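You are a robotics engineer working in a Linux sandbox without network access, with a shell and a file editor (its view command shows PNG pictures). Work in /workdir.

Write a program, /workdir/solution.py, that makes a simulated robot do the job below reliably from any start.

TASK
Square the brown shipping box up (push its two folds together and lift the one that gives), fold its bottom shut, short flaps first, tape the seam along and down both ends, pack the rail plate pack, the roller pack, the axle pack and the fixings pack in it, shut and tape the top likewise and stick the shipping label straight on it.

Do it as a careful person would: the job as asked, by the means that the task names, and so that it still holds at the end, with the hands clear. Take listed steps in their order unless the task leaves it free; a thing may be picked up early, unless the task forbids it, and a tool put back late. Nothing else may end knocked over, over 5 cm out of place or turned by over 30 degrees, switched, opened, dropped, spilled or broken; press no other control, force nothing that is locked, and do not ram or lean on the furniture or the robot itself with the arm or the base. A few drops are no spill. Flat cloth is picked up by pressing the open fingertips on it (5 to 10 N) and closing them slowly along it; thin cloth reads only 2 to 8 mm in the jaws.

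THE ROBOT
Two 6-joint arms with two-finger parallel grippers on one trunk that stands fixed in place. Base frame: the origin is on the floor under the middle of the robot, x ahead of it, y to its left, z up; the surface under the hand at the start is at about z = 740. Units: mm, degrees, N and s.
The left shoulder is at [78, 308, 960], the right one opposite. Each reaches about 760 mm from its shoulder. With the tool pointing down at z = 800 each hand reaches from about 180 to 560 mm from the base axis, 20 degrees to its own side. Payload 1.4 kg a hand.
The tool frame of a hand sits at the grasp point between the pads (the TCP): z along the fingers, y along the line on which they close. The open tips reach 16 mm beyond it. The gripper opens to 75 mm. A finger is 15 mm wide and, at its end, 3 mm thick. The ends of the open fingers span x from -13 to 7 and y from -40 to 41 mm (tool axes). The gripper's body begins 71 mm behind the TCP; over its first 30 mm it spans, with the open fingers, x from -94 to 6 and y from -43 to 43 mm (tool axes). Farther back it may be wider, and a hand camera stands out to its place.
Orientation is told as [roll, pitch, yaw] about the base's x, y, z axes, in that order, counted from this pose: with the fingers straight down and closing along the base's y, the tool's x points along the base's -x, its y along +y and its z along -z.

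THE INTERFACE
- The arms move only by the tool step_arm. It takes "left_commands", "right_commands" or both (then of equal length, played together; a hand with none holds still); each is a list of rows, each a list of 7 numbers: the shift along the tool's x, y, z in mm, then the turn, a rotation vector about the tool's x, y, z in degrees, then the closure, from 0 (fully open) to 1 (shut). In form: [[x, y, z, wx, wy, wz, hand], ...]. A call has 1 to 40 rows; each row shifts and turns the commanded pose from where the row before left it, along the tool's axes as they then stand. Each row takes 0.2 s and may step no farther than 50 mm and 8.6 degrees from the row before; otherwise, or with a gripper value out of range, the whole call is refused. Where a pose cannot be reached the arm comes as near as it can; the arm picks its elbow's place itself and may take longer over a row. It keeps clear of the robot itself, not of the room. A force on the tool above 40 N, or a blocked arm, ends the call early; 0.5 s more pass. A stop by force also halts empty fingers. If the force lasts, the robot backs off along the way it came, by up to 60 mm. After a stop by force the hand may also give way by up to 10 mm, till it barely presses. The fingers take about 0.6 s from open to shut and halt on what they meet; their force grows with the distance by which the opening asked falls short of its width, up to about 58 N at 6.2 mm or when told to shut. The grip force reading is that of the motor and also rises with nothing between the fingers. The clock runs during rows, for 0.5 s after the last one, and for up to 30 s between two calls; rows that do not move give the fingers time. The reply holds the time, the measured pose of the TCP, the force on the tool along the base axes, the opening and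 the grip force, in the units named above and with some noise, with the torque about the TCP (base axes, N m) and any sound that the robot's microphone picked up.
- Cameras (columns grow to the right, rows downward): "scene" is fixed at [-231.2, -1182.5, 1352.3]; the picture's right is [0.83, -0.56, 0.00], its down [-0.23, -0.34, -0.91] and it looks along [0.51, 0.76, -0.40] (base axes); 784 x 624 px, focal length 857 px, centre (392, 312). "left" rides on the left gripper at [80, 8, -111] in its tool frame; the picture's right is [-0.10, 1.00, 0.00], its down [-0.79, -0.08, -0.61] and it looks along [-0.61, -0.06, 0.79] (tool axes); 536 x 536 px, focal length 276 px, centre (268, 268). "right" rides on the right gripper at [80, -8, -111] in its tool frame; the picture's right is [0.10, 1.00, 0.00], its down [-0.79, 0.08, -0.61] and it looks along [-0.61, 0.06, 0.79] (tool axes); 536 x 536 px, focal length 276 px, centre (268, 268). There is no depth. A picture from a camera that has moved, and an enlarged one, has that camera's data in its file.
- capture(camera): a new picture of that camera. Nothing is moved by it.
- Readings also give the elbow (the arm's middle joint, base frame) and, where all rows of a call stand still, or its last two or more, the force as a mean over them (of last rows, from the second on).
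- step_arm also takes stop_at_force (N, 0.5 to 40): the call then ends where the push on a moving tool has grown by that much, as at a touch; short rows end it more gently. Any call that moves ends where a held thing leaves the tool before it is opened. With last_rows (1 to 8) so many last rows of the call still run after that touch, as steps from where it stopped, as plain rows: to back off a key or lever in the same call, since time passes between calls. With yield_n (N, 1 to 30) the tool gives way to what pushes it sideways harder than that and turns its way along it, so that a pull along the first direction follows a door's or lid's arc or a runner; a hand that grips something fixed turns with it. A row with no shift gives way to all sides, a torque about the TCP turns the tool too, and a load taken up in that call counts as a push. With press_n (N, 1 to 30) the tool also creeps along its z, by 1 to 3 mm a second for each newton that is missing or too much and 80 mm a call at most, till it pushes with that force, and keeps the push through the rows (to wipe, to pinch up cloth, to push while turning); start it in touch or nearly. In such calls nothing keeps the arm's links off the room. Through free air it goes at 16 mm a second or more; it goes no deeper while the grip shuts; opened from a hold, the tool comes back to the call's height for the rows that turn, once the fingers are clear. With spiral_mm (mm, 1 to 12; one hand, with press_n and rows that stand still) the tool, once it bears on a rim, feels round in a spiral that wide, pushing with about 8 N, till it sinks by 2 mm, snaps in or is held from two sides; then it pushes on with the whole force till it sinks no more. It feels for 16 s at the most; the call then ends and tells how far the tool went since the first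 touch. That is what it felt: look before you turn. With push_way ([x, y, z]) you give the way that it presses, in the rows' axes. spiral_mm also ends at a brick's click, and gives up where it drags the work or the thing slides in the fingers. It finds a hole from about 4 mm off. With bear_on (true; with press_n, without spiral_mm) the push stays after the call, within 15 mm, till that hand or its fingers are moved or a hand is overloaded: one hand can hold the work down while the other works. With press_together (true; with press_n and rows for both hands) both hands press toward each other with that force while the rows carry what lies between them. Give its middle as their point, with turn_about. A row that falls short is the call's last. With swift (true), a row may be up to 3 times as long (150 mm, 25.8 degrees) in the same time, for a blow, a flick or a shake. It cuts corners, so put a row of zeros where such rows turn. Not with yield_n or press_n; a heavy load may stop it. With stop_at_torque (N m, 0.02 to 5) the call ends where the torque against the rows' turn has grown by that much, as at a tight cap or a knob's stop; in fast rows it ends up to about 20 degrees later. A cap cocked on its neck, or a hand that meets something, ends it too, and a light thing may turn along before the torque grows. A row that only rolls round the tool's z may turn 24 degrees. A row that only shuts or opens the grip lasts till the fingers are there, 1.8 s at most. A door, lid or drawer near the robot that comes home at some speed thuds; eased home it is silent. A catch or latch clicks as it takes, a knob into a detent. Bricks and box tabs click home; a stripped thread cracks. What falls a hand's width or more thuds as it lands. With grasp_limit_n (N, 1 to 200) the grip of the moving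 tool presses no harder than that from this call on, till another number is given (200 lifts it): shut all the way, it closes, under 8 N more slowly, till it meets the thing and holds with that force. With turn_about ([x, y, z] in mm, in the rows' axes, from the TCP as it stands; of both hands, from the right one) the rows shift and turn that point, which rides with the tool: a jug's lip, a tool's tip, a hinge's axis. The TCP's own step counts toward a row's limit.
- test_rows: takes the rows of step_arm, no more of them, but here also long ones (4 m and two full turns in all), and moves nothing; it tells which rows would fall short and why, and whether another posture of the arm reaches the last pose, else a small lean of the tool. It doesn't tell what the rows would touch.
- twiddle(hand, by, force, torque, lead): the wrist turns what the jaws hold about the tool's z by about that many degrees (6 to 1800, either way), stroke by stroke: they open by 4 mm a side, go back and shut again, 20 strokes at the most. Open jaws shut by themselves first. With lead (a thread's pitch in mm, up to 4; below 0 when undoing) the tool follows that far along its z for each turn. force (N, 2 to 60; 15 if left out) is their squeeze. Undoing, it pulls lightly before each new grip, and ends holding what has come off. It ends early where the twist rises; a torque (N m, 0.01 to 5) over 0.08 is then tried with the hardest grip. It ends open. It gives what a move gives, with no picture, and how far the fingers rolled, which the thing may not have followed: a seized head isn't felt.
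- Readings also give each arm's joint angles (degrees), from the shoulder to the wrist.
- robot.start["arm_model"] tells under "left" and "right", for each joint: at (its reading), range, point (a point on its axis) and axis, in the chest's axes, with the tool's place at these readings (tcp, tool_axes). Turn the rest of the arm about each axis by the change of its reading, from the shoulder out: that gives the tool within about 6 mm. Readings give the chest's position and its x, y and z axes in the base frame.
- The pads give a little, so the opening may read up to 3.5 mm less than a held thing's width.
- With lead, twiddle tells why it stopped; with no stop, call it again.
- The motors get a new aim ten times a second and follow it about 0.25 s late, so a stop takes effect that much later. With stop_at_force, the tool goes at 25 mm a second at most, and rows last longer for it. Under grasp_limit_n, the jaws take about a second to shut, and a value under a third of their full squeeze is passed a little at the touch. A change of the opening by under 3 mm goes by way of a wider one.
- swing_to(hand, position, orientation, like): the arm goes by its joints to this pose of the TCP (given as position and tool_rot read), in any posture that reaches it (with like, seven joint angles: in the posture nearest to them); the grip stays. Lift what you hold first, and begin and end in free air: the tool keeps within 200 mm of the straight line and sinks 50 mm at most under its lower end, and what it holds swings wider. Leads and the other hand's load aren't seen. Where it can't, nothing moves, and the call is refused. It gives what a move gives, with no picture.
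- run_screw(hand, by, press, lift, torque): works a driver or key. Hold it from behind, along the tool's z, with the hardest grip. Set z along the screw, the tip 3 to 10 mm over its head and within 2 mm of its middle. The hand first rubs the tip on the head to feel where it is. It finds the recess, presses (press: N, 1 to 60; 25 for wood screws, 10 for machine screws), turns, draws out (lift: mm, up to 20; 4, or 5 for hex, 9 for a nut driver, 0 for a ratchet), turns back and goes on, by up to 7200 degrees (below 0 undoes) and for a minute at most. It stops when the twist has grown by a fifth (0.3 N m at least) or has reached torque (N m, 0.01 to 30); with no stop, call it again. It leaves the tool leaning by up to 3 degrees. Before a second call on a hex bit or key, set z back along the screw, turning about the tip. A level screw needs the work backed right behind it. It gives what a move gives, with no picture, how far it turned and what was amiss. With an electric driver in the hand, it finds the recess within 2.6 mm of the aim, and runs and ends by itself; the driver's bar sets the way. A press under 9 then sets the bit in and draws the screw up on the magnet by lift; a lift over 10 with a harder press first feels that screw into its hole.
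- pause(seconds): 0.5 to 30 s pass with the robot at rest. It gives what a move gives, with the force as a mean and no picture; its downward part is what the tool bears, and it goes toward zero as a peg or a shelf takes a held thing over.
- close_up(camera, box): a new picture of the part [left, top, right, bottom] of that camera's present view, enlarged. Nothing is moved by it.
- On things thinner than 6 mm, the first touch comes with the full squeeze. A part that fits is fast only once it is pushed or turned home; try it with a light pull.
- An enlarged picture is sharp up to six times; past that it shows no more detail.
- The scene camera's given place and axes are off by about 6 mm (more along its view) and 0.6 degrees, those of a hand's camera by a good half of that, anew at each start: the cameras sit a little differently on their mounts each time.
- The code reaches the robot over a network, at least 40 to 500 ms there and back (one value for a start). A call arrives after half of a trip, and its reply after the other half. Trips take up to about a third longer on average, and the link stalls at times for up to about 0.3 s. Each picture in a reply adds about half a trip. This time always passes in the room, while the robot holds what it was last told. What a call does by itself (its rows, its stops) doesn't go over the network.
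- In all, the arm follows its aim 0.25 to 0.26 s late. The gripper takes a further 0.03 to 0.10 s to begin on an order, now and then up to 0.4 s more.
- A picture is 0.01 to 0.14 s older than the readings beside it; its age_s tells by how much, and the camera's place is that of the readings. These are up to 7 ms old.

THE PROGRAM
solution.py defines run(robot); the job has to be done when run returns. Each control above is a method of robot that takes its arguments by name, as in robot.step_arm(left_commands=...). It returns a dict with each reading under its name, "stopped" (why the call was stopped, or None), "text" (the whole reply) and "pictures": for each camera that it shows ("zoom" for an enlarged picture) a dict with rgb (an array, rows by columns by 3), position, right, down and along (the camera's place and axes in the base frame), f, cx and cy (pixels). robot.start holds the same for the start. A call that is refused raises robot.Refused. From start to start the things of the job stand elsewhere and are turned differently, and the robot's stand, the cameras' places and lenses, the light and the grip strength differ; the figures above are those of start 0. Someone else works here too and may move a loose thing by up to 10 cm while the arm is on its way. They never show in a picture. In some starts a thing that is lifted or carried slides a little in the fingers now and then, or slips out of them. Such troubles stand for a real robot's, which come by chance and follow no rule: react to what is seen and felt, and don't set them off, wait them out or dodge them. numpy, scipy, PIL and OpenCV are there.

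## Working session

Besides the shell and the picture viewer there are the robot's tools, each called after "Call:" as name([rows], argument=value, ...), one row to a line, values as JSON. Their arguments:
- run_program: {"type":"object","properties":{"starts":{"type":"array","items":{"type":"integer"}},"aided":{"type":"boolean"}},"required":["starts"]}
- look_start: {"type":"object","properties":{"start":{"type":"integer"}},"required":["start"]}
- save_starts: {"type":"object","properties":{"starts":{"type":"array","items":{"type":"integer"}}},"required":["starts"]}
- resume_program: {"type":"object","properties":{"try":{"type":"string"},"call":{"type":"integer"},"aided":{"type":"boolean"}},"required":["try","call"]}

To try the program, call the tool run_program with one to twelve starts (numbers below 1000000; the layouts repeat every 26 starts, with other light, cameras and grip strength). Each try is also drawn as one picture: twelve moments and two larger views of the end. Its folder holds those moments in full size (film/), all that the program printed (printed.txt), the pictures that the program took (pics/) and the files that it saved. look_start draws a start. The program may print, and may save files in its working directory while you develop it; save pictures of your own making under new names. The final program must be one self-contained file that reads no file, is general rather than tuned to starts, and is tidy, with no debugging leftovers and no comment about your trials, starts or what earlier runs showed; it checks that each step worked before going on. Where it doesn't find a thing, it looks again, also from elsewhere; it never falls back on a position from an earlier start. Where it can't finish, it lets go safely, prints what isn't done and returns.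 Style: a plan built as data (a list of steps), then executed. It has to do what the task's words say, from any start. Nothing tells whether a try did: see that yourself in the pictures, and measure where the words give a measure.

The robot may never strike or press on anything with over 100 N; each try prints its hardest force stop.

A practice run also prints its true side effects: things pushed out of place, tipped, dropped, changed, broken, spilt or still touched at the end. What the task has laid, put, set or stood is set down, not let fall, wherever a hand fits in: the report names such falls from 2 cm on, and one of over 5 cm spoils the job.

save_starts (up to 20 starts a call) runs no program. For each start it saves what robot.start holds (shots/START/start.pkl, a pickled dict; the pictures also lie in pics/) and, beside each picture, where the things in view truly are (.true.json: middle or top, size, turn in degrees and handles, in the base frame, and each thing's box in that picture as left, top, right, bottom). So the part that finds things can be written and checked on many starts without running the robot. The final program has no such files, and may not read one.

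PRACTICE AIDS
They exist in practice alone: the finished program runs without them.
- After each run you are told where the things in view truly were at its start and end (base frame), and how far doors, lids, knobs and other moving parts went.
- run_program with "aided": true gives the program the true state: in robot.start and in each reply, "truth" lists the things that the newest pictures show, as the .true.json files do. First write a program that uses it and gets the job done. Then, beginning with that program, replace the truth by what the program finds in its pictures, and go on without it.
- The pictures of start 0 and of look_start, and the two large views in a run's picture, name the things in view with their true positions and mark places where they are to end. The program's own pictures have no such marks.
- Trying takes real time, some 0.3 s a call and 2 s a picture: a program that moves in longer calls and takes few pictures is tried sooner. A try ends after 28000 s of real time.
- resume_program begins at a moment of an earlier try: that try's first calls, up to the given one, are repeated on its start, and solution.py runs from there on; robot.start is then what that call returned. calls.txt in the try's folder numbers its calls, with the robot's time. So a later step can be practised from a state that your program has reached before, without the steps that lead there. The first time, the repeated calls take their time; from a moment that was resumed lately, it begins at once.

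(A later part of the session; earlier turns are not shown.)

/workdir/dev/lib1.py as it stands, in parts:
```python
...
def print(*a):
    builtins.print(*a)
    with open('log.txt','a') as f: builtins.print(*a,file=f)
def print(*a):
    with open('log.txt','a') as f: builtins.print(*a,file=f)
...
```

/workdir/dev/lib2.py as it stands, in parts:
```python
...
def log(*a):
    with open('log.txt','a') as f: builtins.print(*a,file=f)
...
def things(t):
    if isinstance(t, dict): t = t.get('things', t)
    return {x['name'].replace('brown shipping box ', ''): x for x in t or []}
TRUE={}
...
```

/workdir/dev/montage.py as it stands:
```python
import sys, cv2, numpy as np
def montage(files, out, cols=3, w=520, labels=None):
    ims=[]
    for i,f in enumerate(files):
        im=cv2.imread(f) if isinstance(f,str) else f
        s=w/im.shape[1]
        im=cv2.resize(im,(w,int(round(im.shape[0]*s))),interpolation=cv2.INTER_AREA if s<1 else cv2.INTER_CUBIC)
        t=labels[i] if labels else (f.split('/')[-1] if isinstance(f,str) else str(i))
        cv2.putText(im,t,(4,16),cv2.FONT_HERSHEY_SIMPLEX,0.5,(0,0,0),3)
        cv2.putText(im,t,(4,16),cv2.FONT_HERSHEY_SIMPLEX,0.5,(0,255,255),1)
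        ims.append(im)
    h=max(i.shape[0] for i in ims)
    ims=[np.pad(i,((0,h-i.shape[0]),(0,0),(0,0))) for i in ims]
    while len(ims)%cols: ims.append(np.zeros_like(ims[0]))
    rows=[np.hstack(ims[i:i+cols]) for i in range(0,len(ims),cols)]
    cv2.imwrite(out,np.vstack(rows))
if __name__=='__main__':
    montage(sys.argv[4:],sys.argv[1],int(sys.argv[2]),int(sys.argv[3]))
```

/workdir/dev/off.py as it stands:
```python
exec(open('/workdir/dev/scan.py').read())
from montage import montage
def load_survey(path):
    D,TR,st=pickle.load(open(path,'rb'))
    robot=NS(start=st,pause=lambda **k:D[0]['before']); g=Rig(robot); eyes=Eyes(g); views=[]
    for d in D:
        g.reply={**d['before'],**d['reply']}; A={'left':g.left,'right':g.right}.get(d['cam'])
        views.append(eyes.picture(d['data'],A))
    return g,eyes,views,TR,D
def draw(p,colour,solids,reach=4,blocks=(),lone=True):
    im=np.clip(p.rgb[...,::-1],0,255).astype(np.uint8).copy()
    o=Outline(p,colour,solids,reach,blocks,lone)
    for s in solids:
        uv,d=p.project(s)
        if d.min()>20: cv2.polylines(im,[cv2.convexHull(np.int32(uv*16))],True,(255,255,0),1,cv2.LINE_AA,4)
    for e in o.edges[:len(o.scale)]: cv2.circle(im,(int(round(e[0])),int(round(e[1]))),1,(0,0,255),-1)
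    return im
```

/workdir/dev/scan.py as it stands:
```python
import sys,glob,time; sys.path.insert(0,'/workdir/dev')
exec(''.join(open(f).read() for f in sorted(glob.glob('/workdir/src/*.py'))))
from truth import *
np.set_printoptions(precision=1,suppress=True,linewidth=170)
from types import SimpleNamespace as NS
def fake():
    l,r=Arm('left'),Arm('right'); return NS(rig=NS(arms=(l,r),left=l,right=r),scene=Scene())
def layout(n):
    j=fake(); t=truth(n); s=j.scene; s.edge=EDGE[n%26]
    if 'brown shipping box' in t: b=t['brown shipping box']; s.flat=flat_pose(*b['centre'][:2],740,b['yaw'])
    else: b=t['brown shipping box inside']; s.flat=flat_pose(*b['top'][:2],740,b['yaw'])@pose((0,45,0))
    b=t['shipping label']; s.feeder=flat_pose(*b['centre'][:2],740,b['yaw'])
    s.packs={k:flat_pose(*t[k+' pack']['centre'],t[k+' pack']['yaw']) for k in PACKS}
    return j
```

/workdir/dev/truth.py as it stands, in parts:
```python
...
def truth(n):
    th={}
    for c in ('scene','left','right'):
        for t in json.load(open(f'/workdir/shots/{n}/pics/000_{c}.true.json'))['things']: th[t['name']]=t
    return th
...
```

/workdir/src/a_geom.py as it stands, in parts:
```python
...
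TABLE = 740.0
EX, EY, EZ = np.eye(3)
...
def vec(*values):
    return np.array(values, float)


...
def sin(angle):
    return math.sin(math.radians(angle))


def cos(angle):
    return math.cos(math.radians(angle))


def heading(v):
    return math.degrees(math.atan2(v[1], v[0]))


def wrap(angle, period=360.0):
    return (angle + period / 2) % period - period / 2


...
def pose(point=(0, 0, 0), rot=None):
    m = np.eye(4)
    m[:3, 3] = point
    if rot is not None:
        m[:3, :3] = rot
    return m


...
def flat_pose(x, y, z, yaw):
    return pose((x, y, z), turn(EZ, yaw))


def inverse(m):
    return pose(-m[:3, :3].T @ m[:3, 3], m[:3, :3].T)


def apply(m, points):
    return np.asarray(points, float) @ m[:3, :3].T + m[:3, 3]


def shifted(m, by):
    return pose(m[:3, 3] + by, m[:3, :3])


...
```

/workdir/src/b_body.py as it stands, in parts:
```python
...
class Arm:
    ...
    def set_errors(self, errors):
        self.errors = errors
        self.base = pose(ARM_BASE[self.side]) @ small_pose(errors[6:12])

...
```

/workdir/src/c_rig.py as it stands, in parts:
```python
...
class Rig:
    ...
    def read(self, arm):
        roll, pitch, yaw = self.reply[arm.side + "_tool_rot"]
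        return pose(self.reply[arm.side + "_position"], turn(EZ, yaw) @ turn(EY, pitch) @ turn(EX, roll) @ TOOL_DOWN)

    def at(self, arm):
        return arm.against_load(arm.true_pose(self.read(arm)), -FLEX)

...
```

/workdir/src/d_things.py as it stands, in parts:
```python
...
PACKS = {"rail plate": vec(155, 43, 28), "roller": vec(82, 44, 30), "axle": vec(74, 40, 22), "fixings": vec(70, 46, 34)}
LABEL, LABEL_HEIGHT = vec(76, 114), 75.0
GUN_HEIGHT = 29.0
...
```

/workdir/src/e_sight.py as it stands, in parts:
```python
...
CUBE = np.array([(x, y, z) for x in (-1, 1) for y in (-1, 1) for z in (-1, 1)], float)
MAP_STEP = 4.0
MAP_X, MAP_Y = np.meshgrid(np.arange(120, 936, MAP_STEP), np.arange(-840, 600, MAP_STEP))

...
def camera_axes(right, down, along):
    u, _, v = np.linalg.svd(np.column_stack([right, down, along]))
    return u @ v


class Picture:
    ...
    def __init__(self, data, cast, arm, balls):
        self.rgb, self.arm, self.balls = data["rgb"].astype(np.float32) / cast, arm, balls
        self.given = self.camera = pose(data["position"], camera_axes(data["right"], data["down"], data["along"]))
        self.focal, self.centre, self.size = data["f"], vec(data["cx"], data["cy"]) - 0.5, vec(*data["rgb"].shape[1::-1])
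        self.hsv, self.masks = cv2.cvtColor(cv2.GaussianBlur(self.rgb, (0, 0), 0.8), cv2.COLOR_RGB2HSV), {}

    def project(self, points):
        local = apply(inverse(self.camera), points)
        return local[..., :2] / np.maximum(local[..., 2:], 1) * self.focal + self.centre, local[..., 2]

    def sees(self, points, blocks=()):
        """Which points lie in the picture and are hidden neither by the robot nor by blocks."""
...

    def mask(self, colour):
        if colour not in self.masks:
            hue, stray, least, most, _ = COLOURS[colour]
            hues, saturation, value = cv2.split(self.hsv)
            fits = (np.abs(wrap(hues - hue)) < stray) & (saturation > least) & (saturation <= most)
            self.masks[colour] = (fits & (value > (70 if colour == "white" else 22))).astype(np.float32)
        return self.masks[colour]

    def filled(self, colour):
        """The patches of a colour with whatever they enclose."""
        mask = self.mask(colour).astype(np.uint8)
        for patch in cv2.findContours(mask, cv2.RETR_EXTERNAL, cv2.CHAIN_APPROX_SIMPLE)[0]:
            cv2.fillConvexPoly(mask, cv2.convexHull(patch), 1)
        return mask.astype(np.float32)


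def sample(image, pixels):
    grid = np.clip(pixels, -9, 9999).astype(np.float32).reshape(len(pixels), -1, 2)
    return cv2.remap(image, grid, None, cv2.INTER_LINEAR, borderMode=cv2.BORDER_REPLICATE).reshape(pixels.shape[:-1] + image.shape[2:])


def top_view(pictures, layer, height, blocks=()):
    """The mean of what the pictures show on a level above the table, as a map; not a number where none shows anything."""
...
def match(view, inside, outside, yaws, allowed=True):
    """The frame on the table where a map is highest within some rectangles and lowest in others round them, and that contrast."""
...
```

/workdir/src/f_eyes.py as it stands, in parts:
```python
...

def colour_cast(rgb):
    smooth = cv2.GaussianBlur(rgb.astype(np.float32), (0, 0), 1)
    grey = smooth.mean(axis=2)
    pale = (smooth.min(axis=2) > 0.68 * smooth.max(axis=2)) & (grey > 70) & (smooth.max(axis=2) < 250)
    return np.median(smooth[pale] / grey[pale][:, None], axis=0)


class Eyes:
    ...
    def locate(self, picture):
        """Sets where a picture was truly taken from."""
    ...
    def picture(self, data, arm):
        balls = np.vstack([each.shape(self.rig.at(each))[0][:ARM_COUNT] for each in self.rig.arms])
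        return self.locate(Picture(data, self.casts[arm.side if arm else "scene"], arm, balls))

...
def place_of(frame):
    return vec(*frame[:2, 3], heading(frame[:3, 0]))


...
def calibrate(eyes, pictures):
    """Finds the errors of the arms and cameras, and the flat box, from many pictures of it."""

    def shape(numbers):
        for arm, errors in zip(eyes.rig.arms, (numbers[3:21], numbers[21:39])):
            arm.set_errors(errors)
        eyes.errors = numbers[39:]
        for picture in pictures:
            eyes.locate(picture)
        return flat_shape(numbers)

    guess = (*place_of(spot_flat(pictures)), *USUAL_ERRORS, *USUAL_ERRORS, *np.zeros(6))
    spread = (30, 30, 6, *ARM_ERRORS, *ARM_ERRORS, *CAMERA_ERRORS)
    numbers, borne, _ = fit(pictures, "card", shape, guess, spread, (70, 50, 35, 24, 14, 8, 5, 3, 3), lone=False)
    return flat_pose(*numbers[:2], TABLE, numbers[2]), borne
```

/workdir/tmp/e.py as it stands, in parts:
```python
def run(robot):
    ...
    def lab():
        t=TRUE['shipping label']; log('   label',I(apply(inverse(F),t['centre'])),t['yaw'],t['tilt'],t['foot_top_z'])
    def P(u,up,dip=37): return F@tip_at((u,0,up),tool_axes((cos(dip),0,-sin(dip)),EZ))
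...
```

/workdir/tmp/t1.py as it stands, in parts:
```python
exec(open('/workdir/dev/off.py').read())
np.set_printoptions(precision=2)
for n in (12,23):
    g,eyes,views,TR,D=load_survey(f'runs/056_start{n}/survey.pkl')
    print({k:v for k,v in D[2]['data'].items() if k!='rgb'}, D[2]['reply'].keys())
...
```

View /workdir/tmp/m1.png

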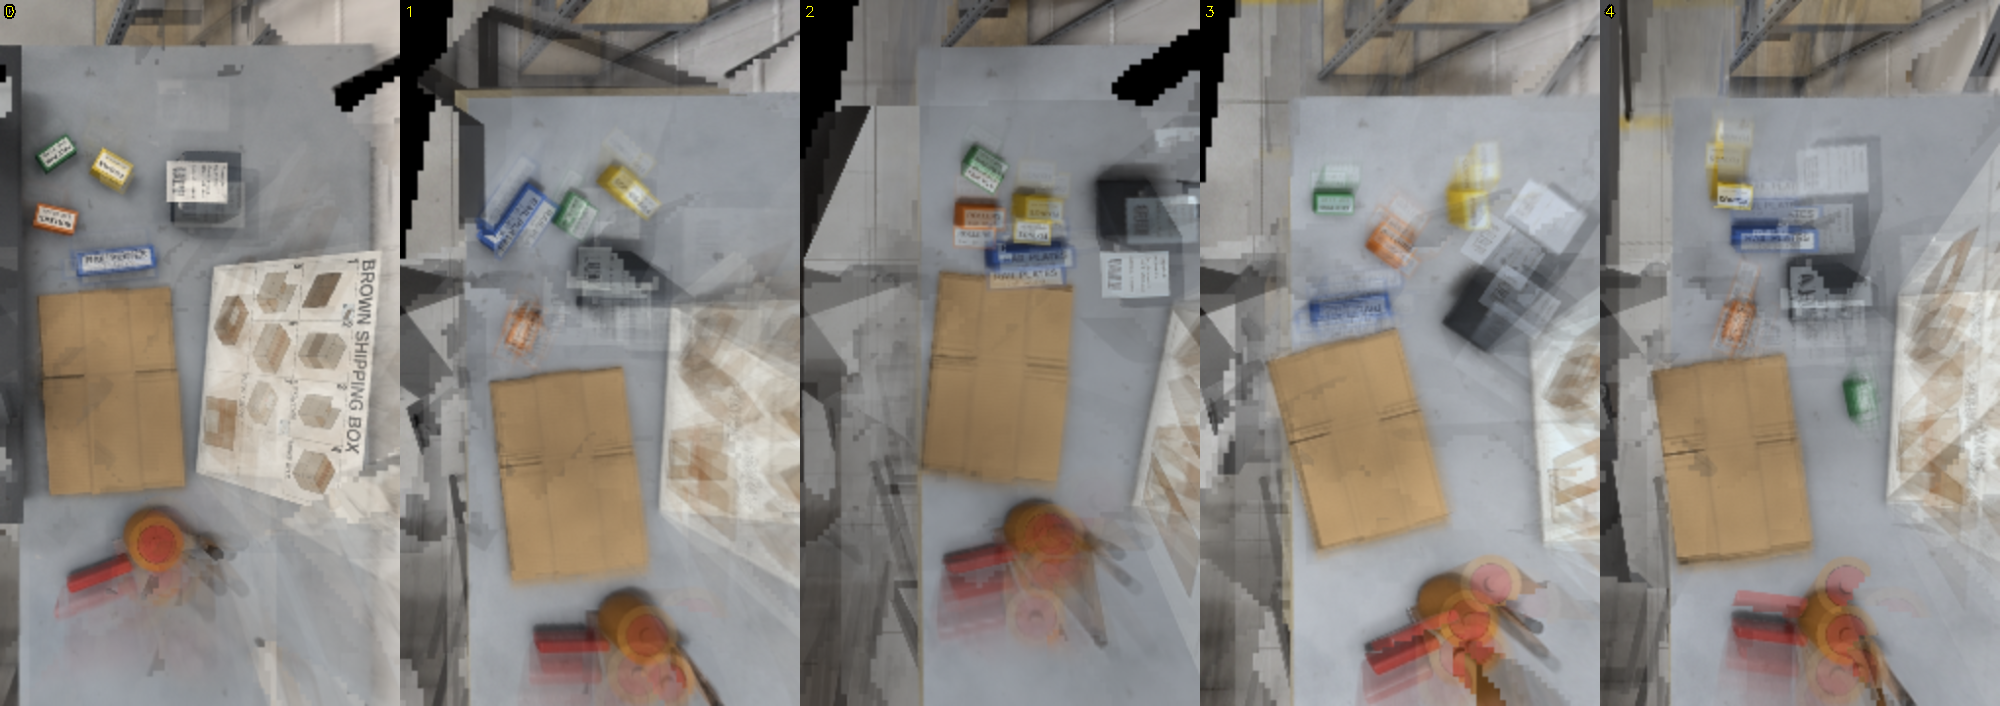

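View /workdir/tmp/m2.png

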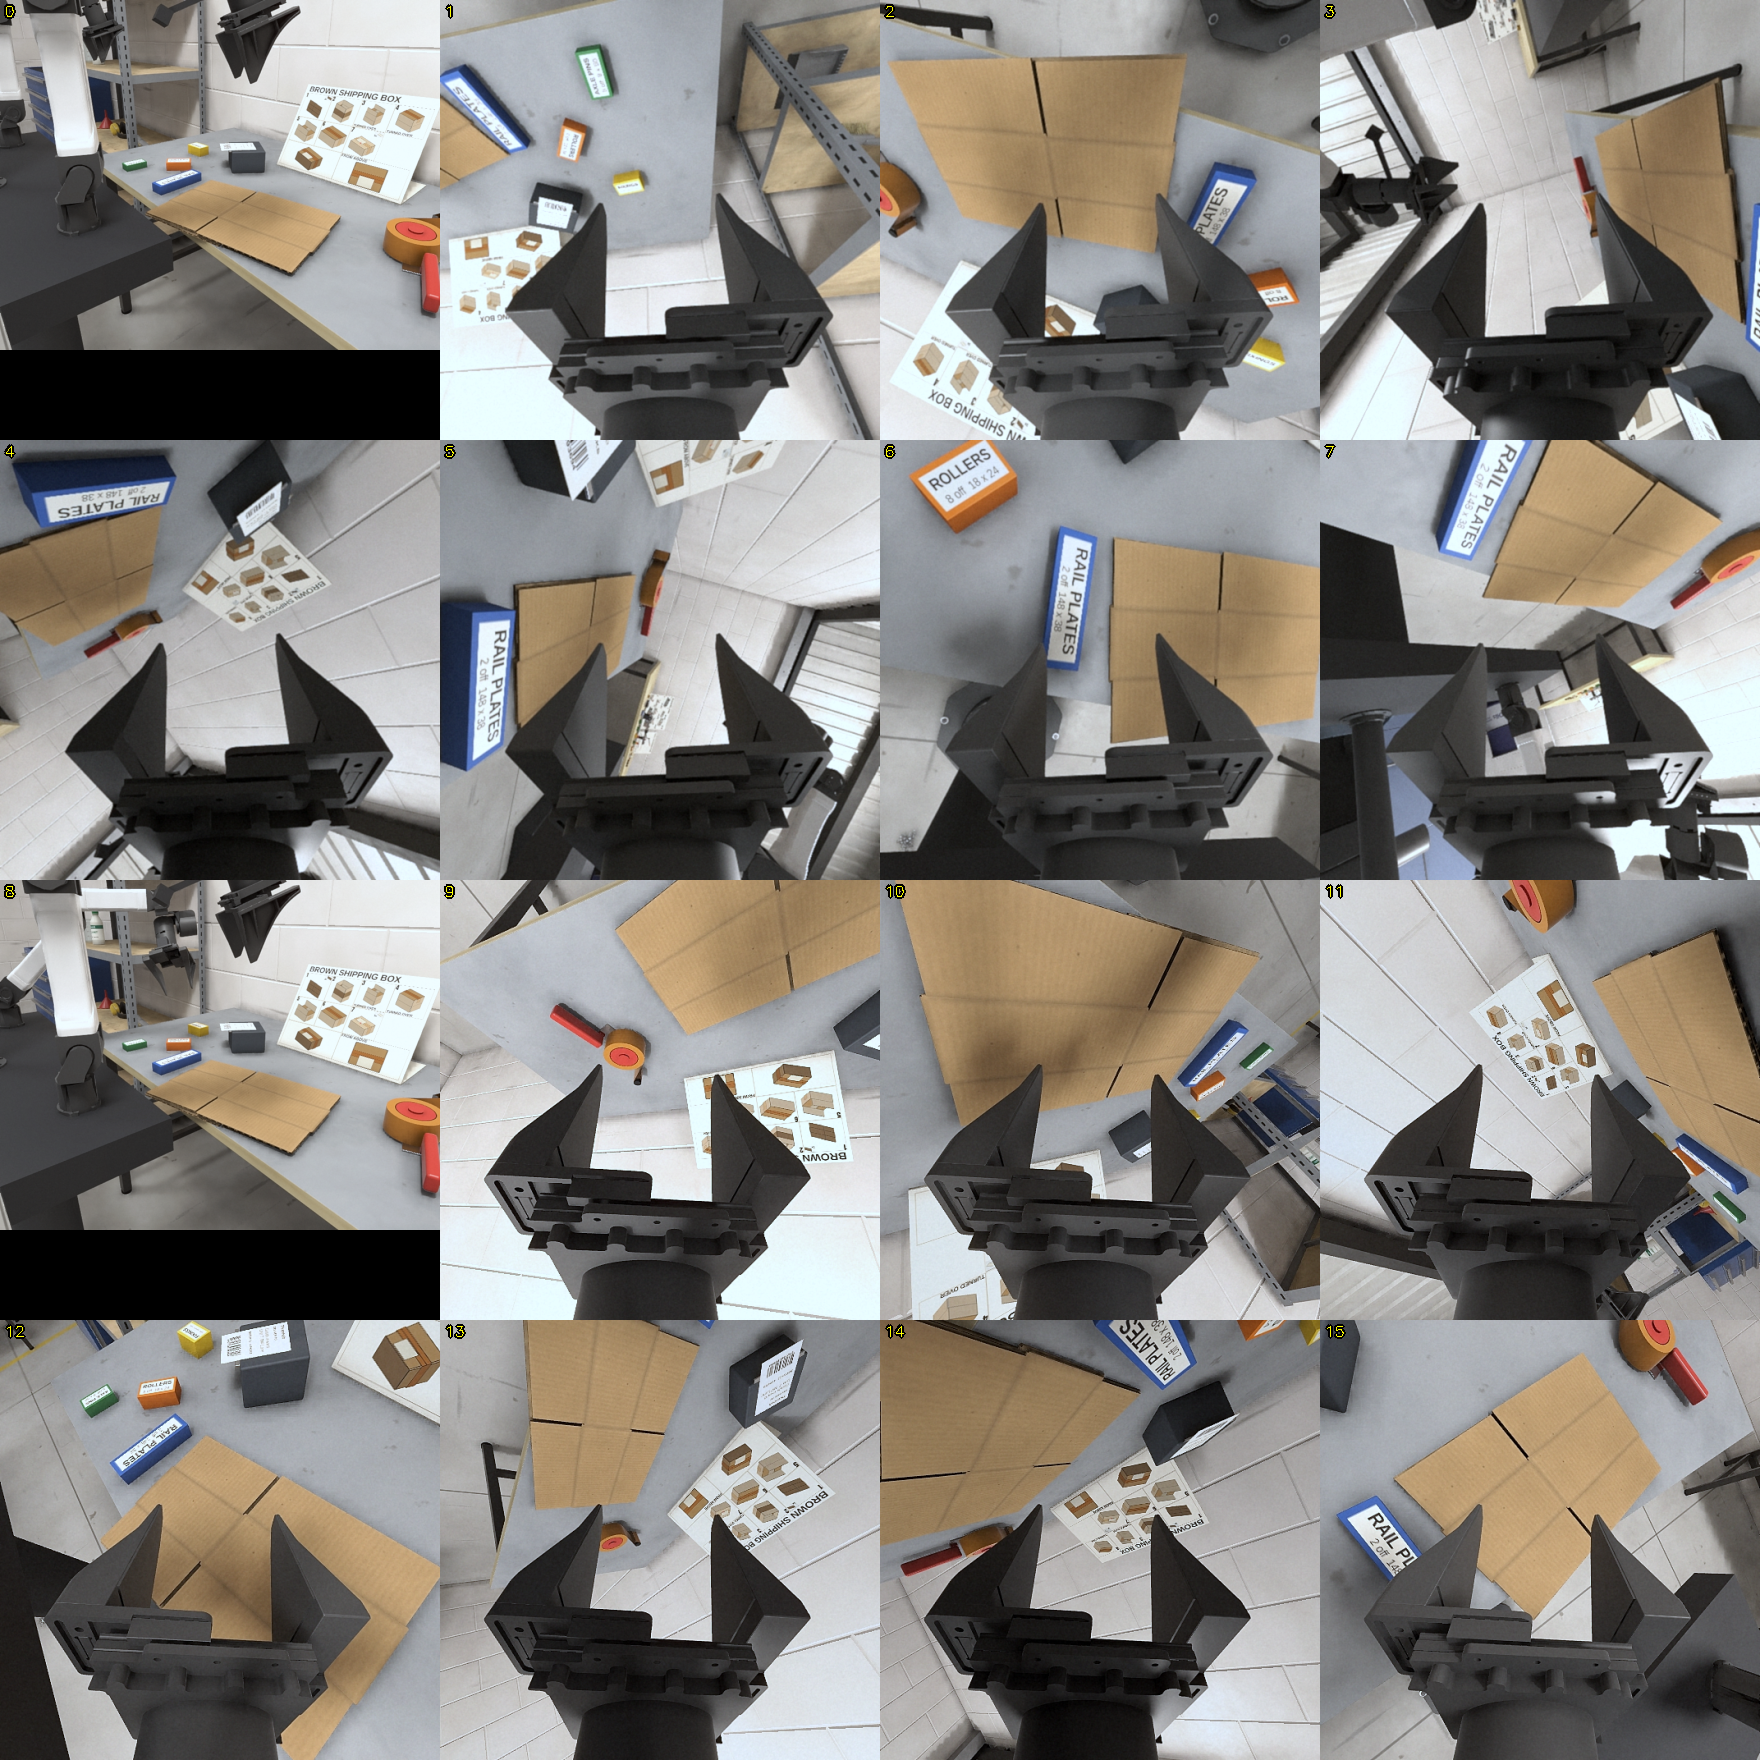

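```bash
cd /workdir && ls runs/056_start4 runs/056_start4/pics | head -20; du -sh runs; df -h . | tail -1; cat > src/g_find.py <<'E'
# ---------------------------------------------------------------- finding the things

RING = np.array([(cos(angle), sin(angle), 0) for angle in range(0, 360, 15)])
GUN_RED = [vec(-104, 60, 25) + 36.5 * RING, vec(-226, 36, 0) + CUBE * (64, 9.5, 15.5)]  # its hub and its handle


def around(point, radius):
    return np.hypot(MAP_X - point[0], MAP_Y - point[1]) < radius


def fit_on_table(pictures, colour, solids, frame, blocks, reaches=(14, 7, 4, 3)):
    """Shifts and turns a frame on the table till the solids in it fit the pictures; None if they do not."""

    def placed(numbers):
        return flat_pose(*numbers[:2], frame[2, 3], numbers[2])

    numbers, borne, unsure = fit(pictures, colour, lambda numbers: [apply(placed(numbers), solid) for solid in solids],
                                 place_of(frame), (15, 15, 15), reaches, blocks)
    return placed(numbers) if borne > 0.5 and max(unsure) < 4 else None


def find_pack(pictures, name, blocks, allowed=True, base=0.0):
    half = PACKS[name] / 2
    view = top_view(pictures, lambda picture: picture.filled(name), base + half[2], blocks)
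    frame, _ = match(view, [(*-half[:2], *half[:2])], [(*-half[:2] - 20, *half[:2] + 20)], range(0, 180, 10), allowed)
    return fit_on_table(pictures, name, [CUBE * half], shifted(frame, (base + half[2]) * EZ), blocks)


def find_gun(pictures, blocks):
    view = top_view(pictures, lambda picture: picture.mask("gun"), 48, blocks)
    frame, _ = match(view, [(43, -8, 109, 56), (-110, -12, 18, 12)], [(20, -30, 132, 78), (-130, -40, 30, 40)], range(-180, 180, 8))
    return fit_on_table(pictures, "gun", GUN_RED, frame @ pose((180, -36, GUN_HEIGHT)), blocks, (20, 12, 6, 4, 3))


def brightness(picture):
    return np.log(picture.hsv[..., 2] + 10)


def find_feeder(pictures):
    """Finds the white label on the dark feeder."""
    frame, _ = match(top_view(pictures, brightness, LABEL_HEIGHT), [(*-LABEL / 2, *LABEL / 2)], [(-58, -30, 58, 82)], range(-160, -19, 6))
    return fit_on_table(pictures, "white", [CUBE[::2] * (*LABEL / 2, 0) + LABEL_HEIGHT * EZ], frame, (), (8, 5, 3, 3))


def find_board(pictures, flat):
    """Finds the pale instruction board by its foot, behind the box."""
    return match(top_view(pictures, brightness, 0), [(0, -205, 24, 205)], [(-24, -245, 0, 245), (0, -245, 12, 245)], range(-30, 31, 3),
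                 MAP_X > flat[0, 3] + 140)[0]


def find_table_edges(pictures, places):
    """The table's front and left edge: the first long straight lines beyond some places on it."""

    def steepness(picture):
        shades = np.log(cv2.GaussianBlur(picture.rgb, (0, 0), 2) + 10)
        return np.hypot(*np.gradient(shades, axis=(0, 1))).max(axis=2)

    def first_line(profile, at):
        level = np.nan_to_num(profile, nan=1.0)
        return at[np.argmax(np.append(level[:-1] > 0.006 + 2 * np.min(level), True))]

    view, xs, ys = top_view(pictures, steepness, 0), MAP_X[0], MAP_Y[:, 0]
    (near, right), (far, left) = np.min(places, axis=0), np.max(places, axis=0)
    front = first_line(np.nanmedian(view[(ys > right) & (ys < left)], axis=0)[xs < near][::-1], xs[xs < near][::-1])
    return front, first_line(np.nanmedian(view[:, (xs > front) & (xs < front + 300)], axis=1)[ys > left + 50], ys[ys > left + 50])


E
cat > tmp/t.py <<'E'
exec(open('/workdir/dev/off.py').read())
import warnings; warnings.simplefilter('ignore')
_fit=fit
def fit(*a,**k):
    r=_fit(*a,**k); fit.last=r; return r
for n in (4,12,15,16,23):
    g,eyes,views,TR,D=load_survey(f'runs/056_start{n}/survey.pkl'); t=time.time()
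    E,eyes.errors,F=pickle.load(open(f'tmp/cal{n}.pkl','rb'))
    for a,e in zip(g.arms,E): a.set_errors(e)
    for p in views: eyes.locate(p)
    b=TR['brown shipping box']; G=flat_pose(*b['centre'][:2],740,b['yaw'])@pose((85,0,0)); G=pose(G[:3,3]-apply(F,(85,0,0)))
    for cam in (None,*g.arms):
        c=np.vstack([sample(p.rgb,p.project(P)[0][:,None])[:,0][p.sees(P)] for p in views if p.arm is cam for P in [apply(F,[(u,v,11) for u in range(-100,280,20) for v in range(-120,121,20)])]])
        print('  card',(100*np.median(c/c.mean(axis=1)[:,None],axis=0)).round(),np.median(c),end='')
    print()
    def rep(k,fr,T,per=360): print('  ',k,None if fr is None else np.append((G@fr)[:2,3]-T['centre'][:2],wrap(heading(fr[:3,0])-T['yaw'],per)),round(fit.last[1],2),round(max(fit.last[2]),1),end='')
    P={}
    for k in PACKS: P[k]=find_pack(views,k,()); rep(k,P[k],TR[k+' pack'],180)
    print(); gun=find_gun(views,()); rep('gun',gun@pose((-139,52,0)),[v for k,v in TR.items() if 'gun' in k or 'tape' in k][0])
    rep('label',find_feeder(views),TR['shipping label'])
    B=find_board(views,F); print(' board',place_of(B@pose((96,0,0))),[(v['centre'],v['yaw']) for k,v in TR.items() if 'board' in k or 'card' in k or 'sheet' in k])
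    print(n,'edges',find_table_edges(views,[f[:2,3] for f in (F,gun,*P.values())]),EDGE[n],round(time.time()-t,1))
print(TR.keys())
E
python3 tmp/t.py
```

```text
runs/056_start4:
calls.txt
film
film.png
log.txt
pics
printed.txt
solution.py
survey.pkl

runs/056_start4/pics:
000_left.json
000_left.png
000_right.json
000_right.png
000_scene.json
000_scene.png
005_scene.json
005_scene.png
006_left.json
982M	runs
/dev/vda        252G  2.7G   79G   4% /
  card [125. 102.  73.] 125.57169  card [127. 101.  72.] 126.21767  card [122. 102.  76.] 125.693756
   rail plate [ 0.6 -0.4  0.4] 0.89 0.4   roller [0.6 0.6 0.1] 0.84 1.0   axle [0.2 2.7 1.5] 0.81 1.4   fixings [ 0.5 -0.1  0.7] 0.85 1.1
   gun [1.7 2.3 1. ] 0.93 0.8   label [ 0.7 -0.1 -0.2] 0.97 0.6 board [639.5 -90.   -6. ] []
4 edges (np.float64(212.0), np.float64(500.0)) 185 5.1
  card [122. 102.  76.] 143.0006  card [123. 102.  75.] 118.00857  card [124. 102.  74.] 138.16121
   rail plate [-3.4 -1.9  1.1] 0.63 0.5   roller [-1.8 -1.7  0.5] 0.88 0.5   axle [-2.8 -2.6 -2. ] 0.58 1.2   fixings [-3.9 -1.7  1.7] 0.62 0.9
   gun [3.3 1.6 1.4] 0.95 1.5   label [-2.2 -1.2  0.7] 0.93 0.4 board [ 755.9 -233.    -3. ] []
12 edges (np.float64(340.0), np.float64(276.0)) 200 4.4
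  card [123. 102.  74.] 125.7127  card [124. 102.  74.] 123.64746  card [123. 102.  74.] 121.99107
   rail plate [-0.4 -0.9  0.4] 0.71 0.4   roller [-1.3 -1.7 -0.4] 0.83 0.9   axle [-0.8 -1.6  0.5] 0.67 1.2   fixings [-0.7 -1.4  1.2] 0.83 1.0
   gun [4.4 1.7 1.6] 0.91 0.9   label [-0.9 -0.2  0.2] 0.86 0.7 board [1009.6   62.4   21. ] []
15 edges (np.float64(368.0), np.float64(480.0)) 370 4.3
  card [123. 102.  74.] 159.63638  card [123. 102.  75.] 127.420105  card [123. 102.  75.] 143.2055
   rail plate [ 0.1 -0.8  0.1] 0.64 0.4   roller [-2.   0.2  1.5] 0.69 0.8   axle [-0.6 -1.7 -2.4] 0.68 1.6   fixings [-2.7  2.1 -4.1] 0.59 1.9
   gun [3.1 4.8 2.8] 0.84 1.1   label [-2.4  1.4  0.8] 0.88 0.6 board [ 899.9 -251.     3. ] []
16 edges (np.float64(308.0), np.float64(380.0)) 273 4.5
  card [123. 102.  75.] 139.5765  card [123. 102.  75.] 120.14721  card [123. 102.  75.] 140.50302
   rail plate None 0.46 0.6   roller [ 1.1 -1.5 -0.4] 0.78 0.5   axle [ 0.9 -1.  -0.2] 0.65 0.9   fixings [ 3.1 -3.9 -0.3] 0.55 1.3
   gun [-1.7  1.3  1. ] 0.95 1.0   label [ 1.9 -1.5  0.1] 0.78 0.5 board [ 811.9 -209.    -3. ] []Traceback (most recent call last):
  File "/workdir/tmp/t.py", line 22, in <module>
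    print(n,'edges',find_table_edges(views,[f[:2,3] for f in (F,gun,*P.values())]),EDGE[n],round(time.time()-t,1))
                                            ~^^^^^^
TypeError: 'NoneType' object is not subscriptable
```

```bash
cd /workdir && cat > tmp/t2.py <<'E'
exec(open('/workdir/dev/off.py').read())
import warnings; warnings.simplefilter('ignore')
ims=[];ims2=[]
for n in (4,12,15,16,23):
    g,eyes,views,TR,D=load_survey(f'runs/056_start{n}/survey.pkl'); t=time.time()
    E,eyes.errors,F=pickle.load(open(f'tmp/cal{n}.pkl','rb'))
    for a,e in zip(g.arms,E): a.set_errors(e)
    for p in views: eyes.locate(p)
    for cam in (None,*g.arms):
        c=np.vstack([sample(p.rgb,p.project(P)[0][:,None])[:,0][p.sees(P)] for p in views if p.arm is cam for P in [apply(F,[(u,v,11) for u in range(-100,280,20) for v in range(-120,121,20)])]])
        for p in views:
            if p.arm is cam: p.rgb=np.float32(p.rgb*(vec(160,133,97)/np.median(c,axis=0)))
    def cool(p):
        s=cv2.GaussianBlur(p.rgb,(0,0),1.5); return (s[...,2]-s[...,0])/(s.mean(axis=2)+10)
    v=top_view(views,cool,0)
    ims.append(cv2.resize(np.uint8(np.clip(128+np.nan_to_num(np.dstack([v]*3))*1000,0,255))[::-1],None,fx=2,fy=2))
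    v=top_view(views,lambda p:np.float32((cool(p)>.025)&(cool(p)<.2)&(p.rgb[...,1]>85)),0)
    ims2.append(cv2.resize(np.uint8(np.clip(np.nan_to_num(np.dstack([v]*3))*255,0,255))[::-1],None,fx=2,fy=2))
montage(ims+ims2,'tmp/m1.png',10,190)
E
python3 tmp/t2.py
```

```text
(no output)
```

View /workdir/tmp/m1.png

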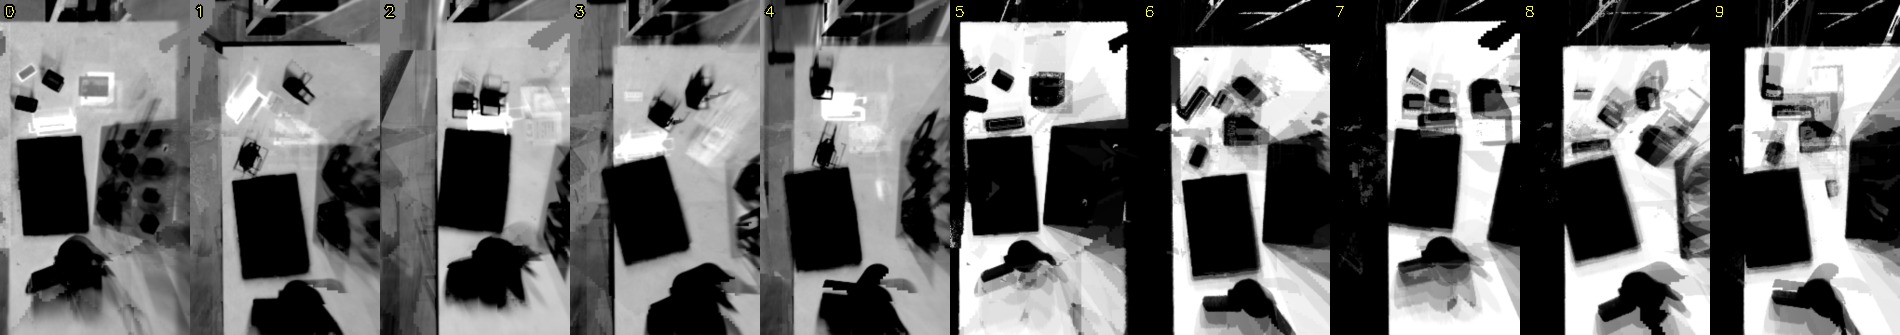

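```bash
cd /workdir && python3 - <<'E'
s=open('src/e_sight.py').read()
a=s.index('        self.rgb, self.arm, self.balls'); b=s.index('    def project')
s=s[:a]+'''        self.raw, self.arm, self.balls = data["rgb"], arm, balls
        self.given = self.camera = pose(data["position"], camera_axes(data["right"], data["down"], data["along"]))
        self.focal, self.centre, self.size = data["f"], vec(data["cx"], data["cy"]) - 0.5, vec(*self.raw.shape[1::-1])
        self.balance(cast)

    def balance(self, cast):
        self.rgb, self.masks = self.raw / np.float32(cast), {}
        self.hsv = cv2.cvtColor(cv2.GaussianBlur(self.rgb, (0, 0), 0.8), cv2.COLOR_RGB2HSV)

'''+s[b:]
s=s.replace("np.arange(120, 936, MAP_STEP)","np.arange(120, 984, MAP_STEP)")
s=s.replace('''    def mask(self, colour):''','''    def colours(self, points, blocks=()):
        """The colours at those of some points that it shows."""
        return sample(self.rgb, self.project(points)[0])[self.sees(points, blocks)]

    def mask(self, colour):''')
open('src/e_sight.py','w').write(s)
s=open('src/f_eyes.py').read()
s=s.replace('''    return flat_pose(*numbers[:2], TABLE, numbers[2]), borne
''','''    if borne < 0.7:
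        return None
    flat = flat_pose(*numbers[:2], TABLE, numbers[2])
    card = apply(flat, [(u, v, 11) for u in range(-100, 280, 20) for v in range(-120, 121, 20)])
    for name in eyes.casts:
        own = [picture for picture in pictures if camera_name(picture.arm) == name]
        colours = np.vstack([picture.colours(card) for picture in own])
        if len(colours) > 20:
            eyes.casts[name] *= np.median(colours, axis=0) / CARD_COLOUR
        for picture in own:
            picture.balance(eyes.casts[name])
    return flat
''').replace('arm.side if arm else "scene"','camera_name(arm)').replace('''def colour_cast''','''def camera_name(arm):
    return arm.side if arm else "scene"


def colour_cast''').replace('''

def camera_name''','''CARD_COLOUR = (160, 133, 97)


def camera_name''')
open('src/f_eyes.py','w').write(s)
s=open('src/g_find.py').read()
a=s.index('def find_board')
s=s[:a]+'''def table_map(pictures, flat):
    """Where the table's level has the tint that it has round the flat box."""

    def tint(rgb):
        return (rgb[..., 2] - rgb[..., 0]) / (rgb.mean(axis=-1) + 10)

    def bare(picture):
        smooth = cv2.GaussianBlur(picture.rgb, (0, 0), 1.5)
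        return np.float32((np.abs(tint(smooth) - usual - 0.02) < 0.07) & (smooth[..., 1] > 85))

    beside = apply(flat, [(u, 150, 0) for u in range(-120, 300, 10)])
    usual = np.median(tint(np.vstack([picture.colours(beside) for picture in pictures])))
    return top_view(pictures, bare, 0)


def find_board(table, flat):
    """Finds the foot of the instruction board, behind the box."""
    return match(-table, [(0, -210, 50, 210)], [(-24, -210, 0, 210)], range(-30, 31, 3), MAP_X > flat[0, 3] + 140)[0]


def find_table_edges(table):
    """The table's front and left edge."""
    bare = np.nan_to_num(table) > 0.6
    front = MAP_X[0][np.argmax(bare.mean(axis=0) > 0.25)]
    return front, MAP_Y[::-1, 0][np.argmax(bare[::-1, (MAP_X[0] > front) & (MAP_X[0] < front + 300)].mean(axis=1) > 0.6)]


'''
s=s.replace("borne > 0.5","borne > 0.35")
open('src/g_find.py','w').write(s)
s=open('dev/off.py').read()
s+='''
def ready(n):
    g,eyes,views,TR,D=load_survey(f'runs/056_start{n}/survey.pkl')
    try:
        E,eyes.errors,F,eyes.casts=pickle.load(open(f'tmp/cal{n}.pkl','rb'))
        for a,e in zip(g.arms,E): a.set_errors(e)
        for p in views: eyes.locate(p); p.balance(eyes.casts[camera_name(p.arm)])
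    except Exception:
        F=calibrate(eyes,views); pickle.dump(([a.errors for a in g.arms],eyes.errors,F,eyes.casts),open(f'tmp/cal{n}.pkl','wb'))
    return g,eyes,views,TR,F
'''
open('dev/off.py','w').write(s)
E
cat > tmp/t.py <<'E'
exec(open('/workdir/dev/off.py').read())
import warnings; warnings.simplefilter('ignore')
ims=[]
for n in (4,12,15,16,23):
    g,eyes,views,TR,F=ready(n); t=time.time()
    T=table_map(views,F); print(n,place_of(find_board(T,F)),find_table_edges(T),EDGE[n],round(time.time()-t,1))
    b=TR['brown shipping box']; G=flat_pose(*b['centre'][:2],740,b['yaw'])@inverse(F)
    gun=find_gun(views,()); tg=[v for k,v in TR.items() if 'gun' in k or 'tape' in k][0]; TG=inverse(G)@flat_pose(*tg['centre'],tg['yaw'])@pose((139,-52,0))
    def shape(x): return [apply(TG,vec(-104+x[0],60+x[1],25+x[2])+(36.5+x[3])*RING),apply(TG,vec(-226+x[4],36+x[5],x[6])+CUBE*(64+x[7],9.5+x[8],15.5+x[9]))]
    print(place_of(inverse(TG)@gun),fit(views,'gun',shape,np.zeros(10),np.ones(10)*5,(8,5,3))[:2])
    if n in (4,16):
        for p in views:
            c=apply(gun,(-150,50,0))[None]
            if p.sees(c)[0]:
                uv,d=p.project(c); h=int(170*p.focal/d[0]); im=cv2.getRectSubPix(draw(p,'gun',[apply(gun,s) for s in GUN_RED]),(2*h,2*h),tuple(uv[0])); ims.append(cv2.resize(im,(300,300)))
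montage(ims[:10],'tmp/m1.png',5,300)
E
python3 tmp/t.py
```

```text
4 [ 536. -148.   -6.] (np.float64(160.0), np.float64(504.0)) 185 0.7
[4.8 4.4 1.2] (array([ 4.4,  2.8,  0.1, -0.6,  2.7, -0.1,  0.6, -0.1,  0. , -0.6]), np.float64(0.948905109489051))
12 [ 664. -232.   -3.] (np.float64(180.0), np.float64(396.0)) 200 0.7
[0.7 2.4 0.7] (array([ 1. ,  1.8, -0. , -0.2, -1.4,  1.8,  1.7, -1. , -0.8, -0.2]), np.float64(0.9678030303030303))
15 [912. 472. -24.] (np.float64(136.0), np.float64(596.0)) 370 0.6
[4.3 4.  1.3] (array([ 3.8,  3.2,  0.7, -0.3,  2.5, -0.4,  1.1, -0.3, -0.5, -0.3]), np.float64(0.9305402425578831))
16 [ 832. -324.    0.] (np.float64(120.0), np.float64(560.0)) 273 0.6
[3.8 8.9 2.4] (array([ 1.6,  5.7,  0.6, -0.6,  0.7, -2.4, -0.3, -0.3, -0.8, -0.3]), np.float64(0.8963730569948186))
23 [ 712. -212.   -3.] (np.float64(264.0), np.float64(400.0)) 170 0.7
[-3.7  0.9  0.5] (array([-3.6,  0.6,  0.1, -0.1, -5.1, -1.1,  0.4, -0.7, -0.6, -0.1]), np.float64(0.954248366013072))
```

View /workdir/tmp/m1.png

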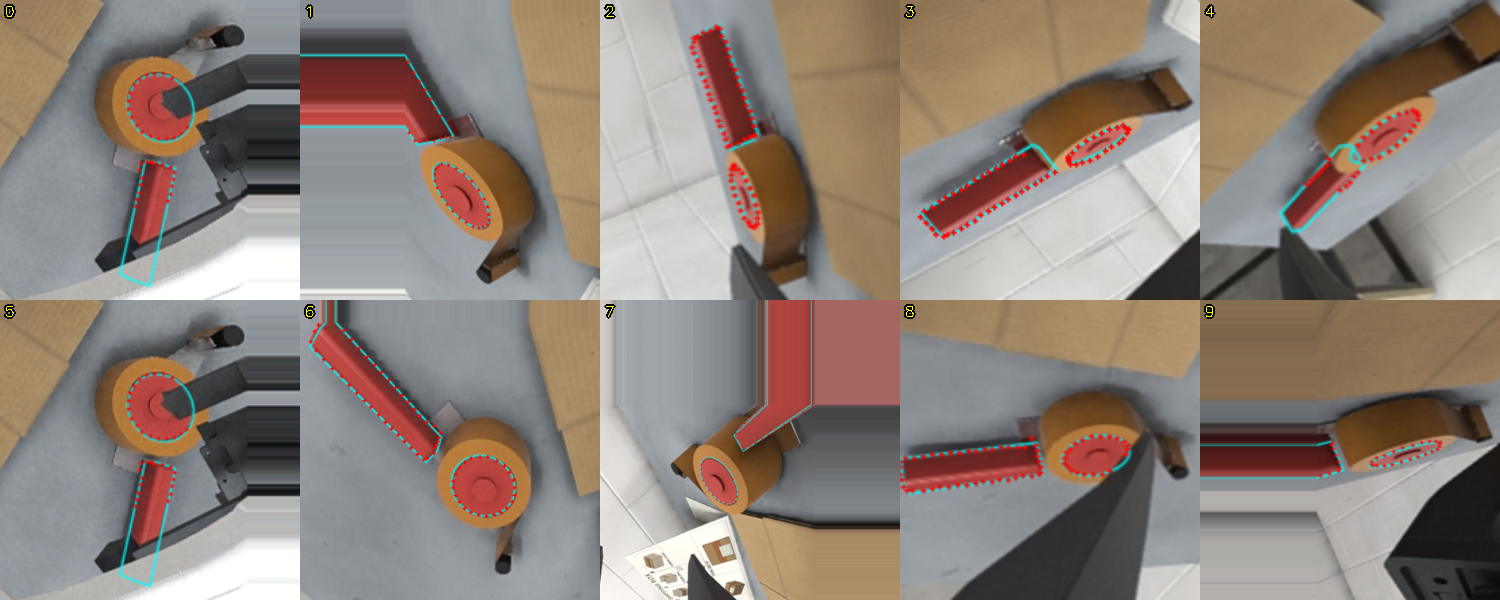

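```bash
cd /workdir && python3 - <<'E'
s=open('src/g_find.py').read()
a=s.index('def table_map'); b=s.index('def find_board')
s=s[:a]+'''def bare_table(picture):
    """Where a picture has the table's cool grey."""
    smooth = cv2.GaussianBlur(picture.rgb, (0, 0), 1.5)
    tint = (smooth[..., 2] - smooth[..., 0]) / (smooth.mean(axis=2) + 10)
    return np.float32((tint > 0.025) & (tint < 0.2) & (smooth[..., 1] > 85))


'''+s[b:]
s=s.replace("vec(-104, 60, 25) + 36.5 * RING","vec(-103, 62, 25) + 36.2 * RING")
open('src/g_find.py','w').write(s)
E
cat > tmp/t.py <<'E'
exec(open('/workdir/dev/off.py').read())
import warnings; warnings.simplefilter('ignore')
for n in (4,12,15,16,23):
    g,eyes,views,TR,F=ready(n); t=time.time()
    T=top_view(views,bare_table,0); print(n,place_of(find_board(T,F)),find_table_edges(T),EDGE[n],round(time.time()-t,1))
ims=[]
for n in range(26):
    j=layout(n); s=j.scene; im=np.full((400,260,3),255,np.uint8); px=lambda P: np.int32([((p[0]-40)*.3,(480-p[1])*.3) for p in P])
    def rect(F,a,b,c,d,col): cv2.fillConvexPoly(im,px(apply(F,[(a,b,0),(c,b,0),(c,d,0),(a,d,0)])),col)
    rect(s.flat,-120,-135,290,135,(110,160,200)); rect(s.feeder,-60,-34,60,86,(60,60,60)); rect(s.feeder,-38,-57,38,57,(220,220,220))
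    for (k,F),c in zip(s.packs.items(),((200,60,0),(0,110,255),(0,160,0),(0,220,230))): rect(F,*-PACKS[k][:2]/2,*PACKS[k][:2]/2,c)
    tg=[v for k,v in truth(n).items() if 'gun' in k or 'tape' in k]
    if tg: G=flat_pose(*tg[0]['centre'],tg[0]['yaw'])@pose((139,-52,0)); rect(G,-160,-12,12,114,(150,150,255)); rect(G,-290,26,-160,46,(0,0,255))
    cv2.line(im,*map(tuple,px([(s.edge,480),(s.edge,-900)]).tolist()),(0,0,0)); 
    for y in (0,150,380): cv2.line(im,*map(tuple,px([(40,y),(900,y)]).tolist()),(200,200,200))
    for y in (300,-300): cv2.circle(im,tuple(px([(60,y)])[0].tolist()),147,(160,160,160))
    ims.append(im)
montage(ims,'tmp/m1.png',9,220)
E
python3 tmp/t.py
```

```text
4 [876. 296.   0.] (np.float64(160.0), np.float64(500.0)) 185 0.7
12 [ 652. -244.   -3.] (np.float64(260.0), np.float64(392.0)) 200 0.6
15 [ 828. -236.  -12.] (np.float64(368.0), np.float64(496.0)) 370 0.6
16 [ 792. -308.    3.] (np.float64(308.0), np.float64(400.0)) 273 0.7
23 [ 708. -220.   -3.] (np.float64(268.0), np.float64(396.0)) 170 0.6
```

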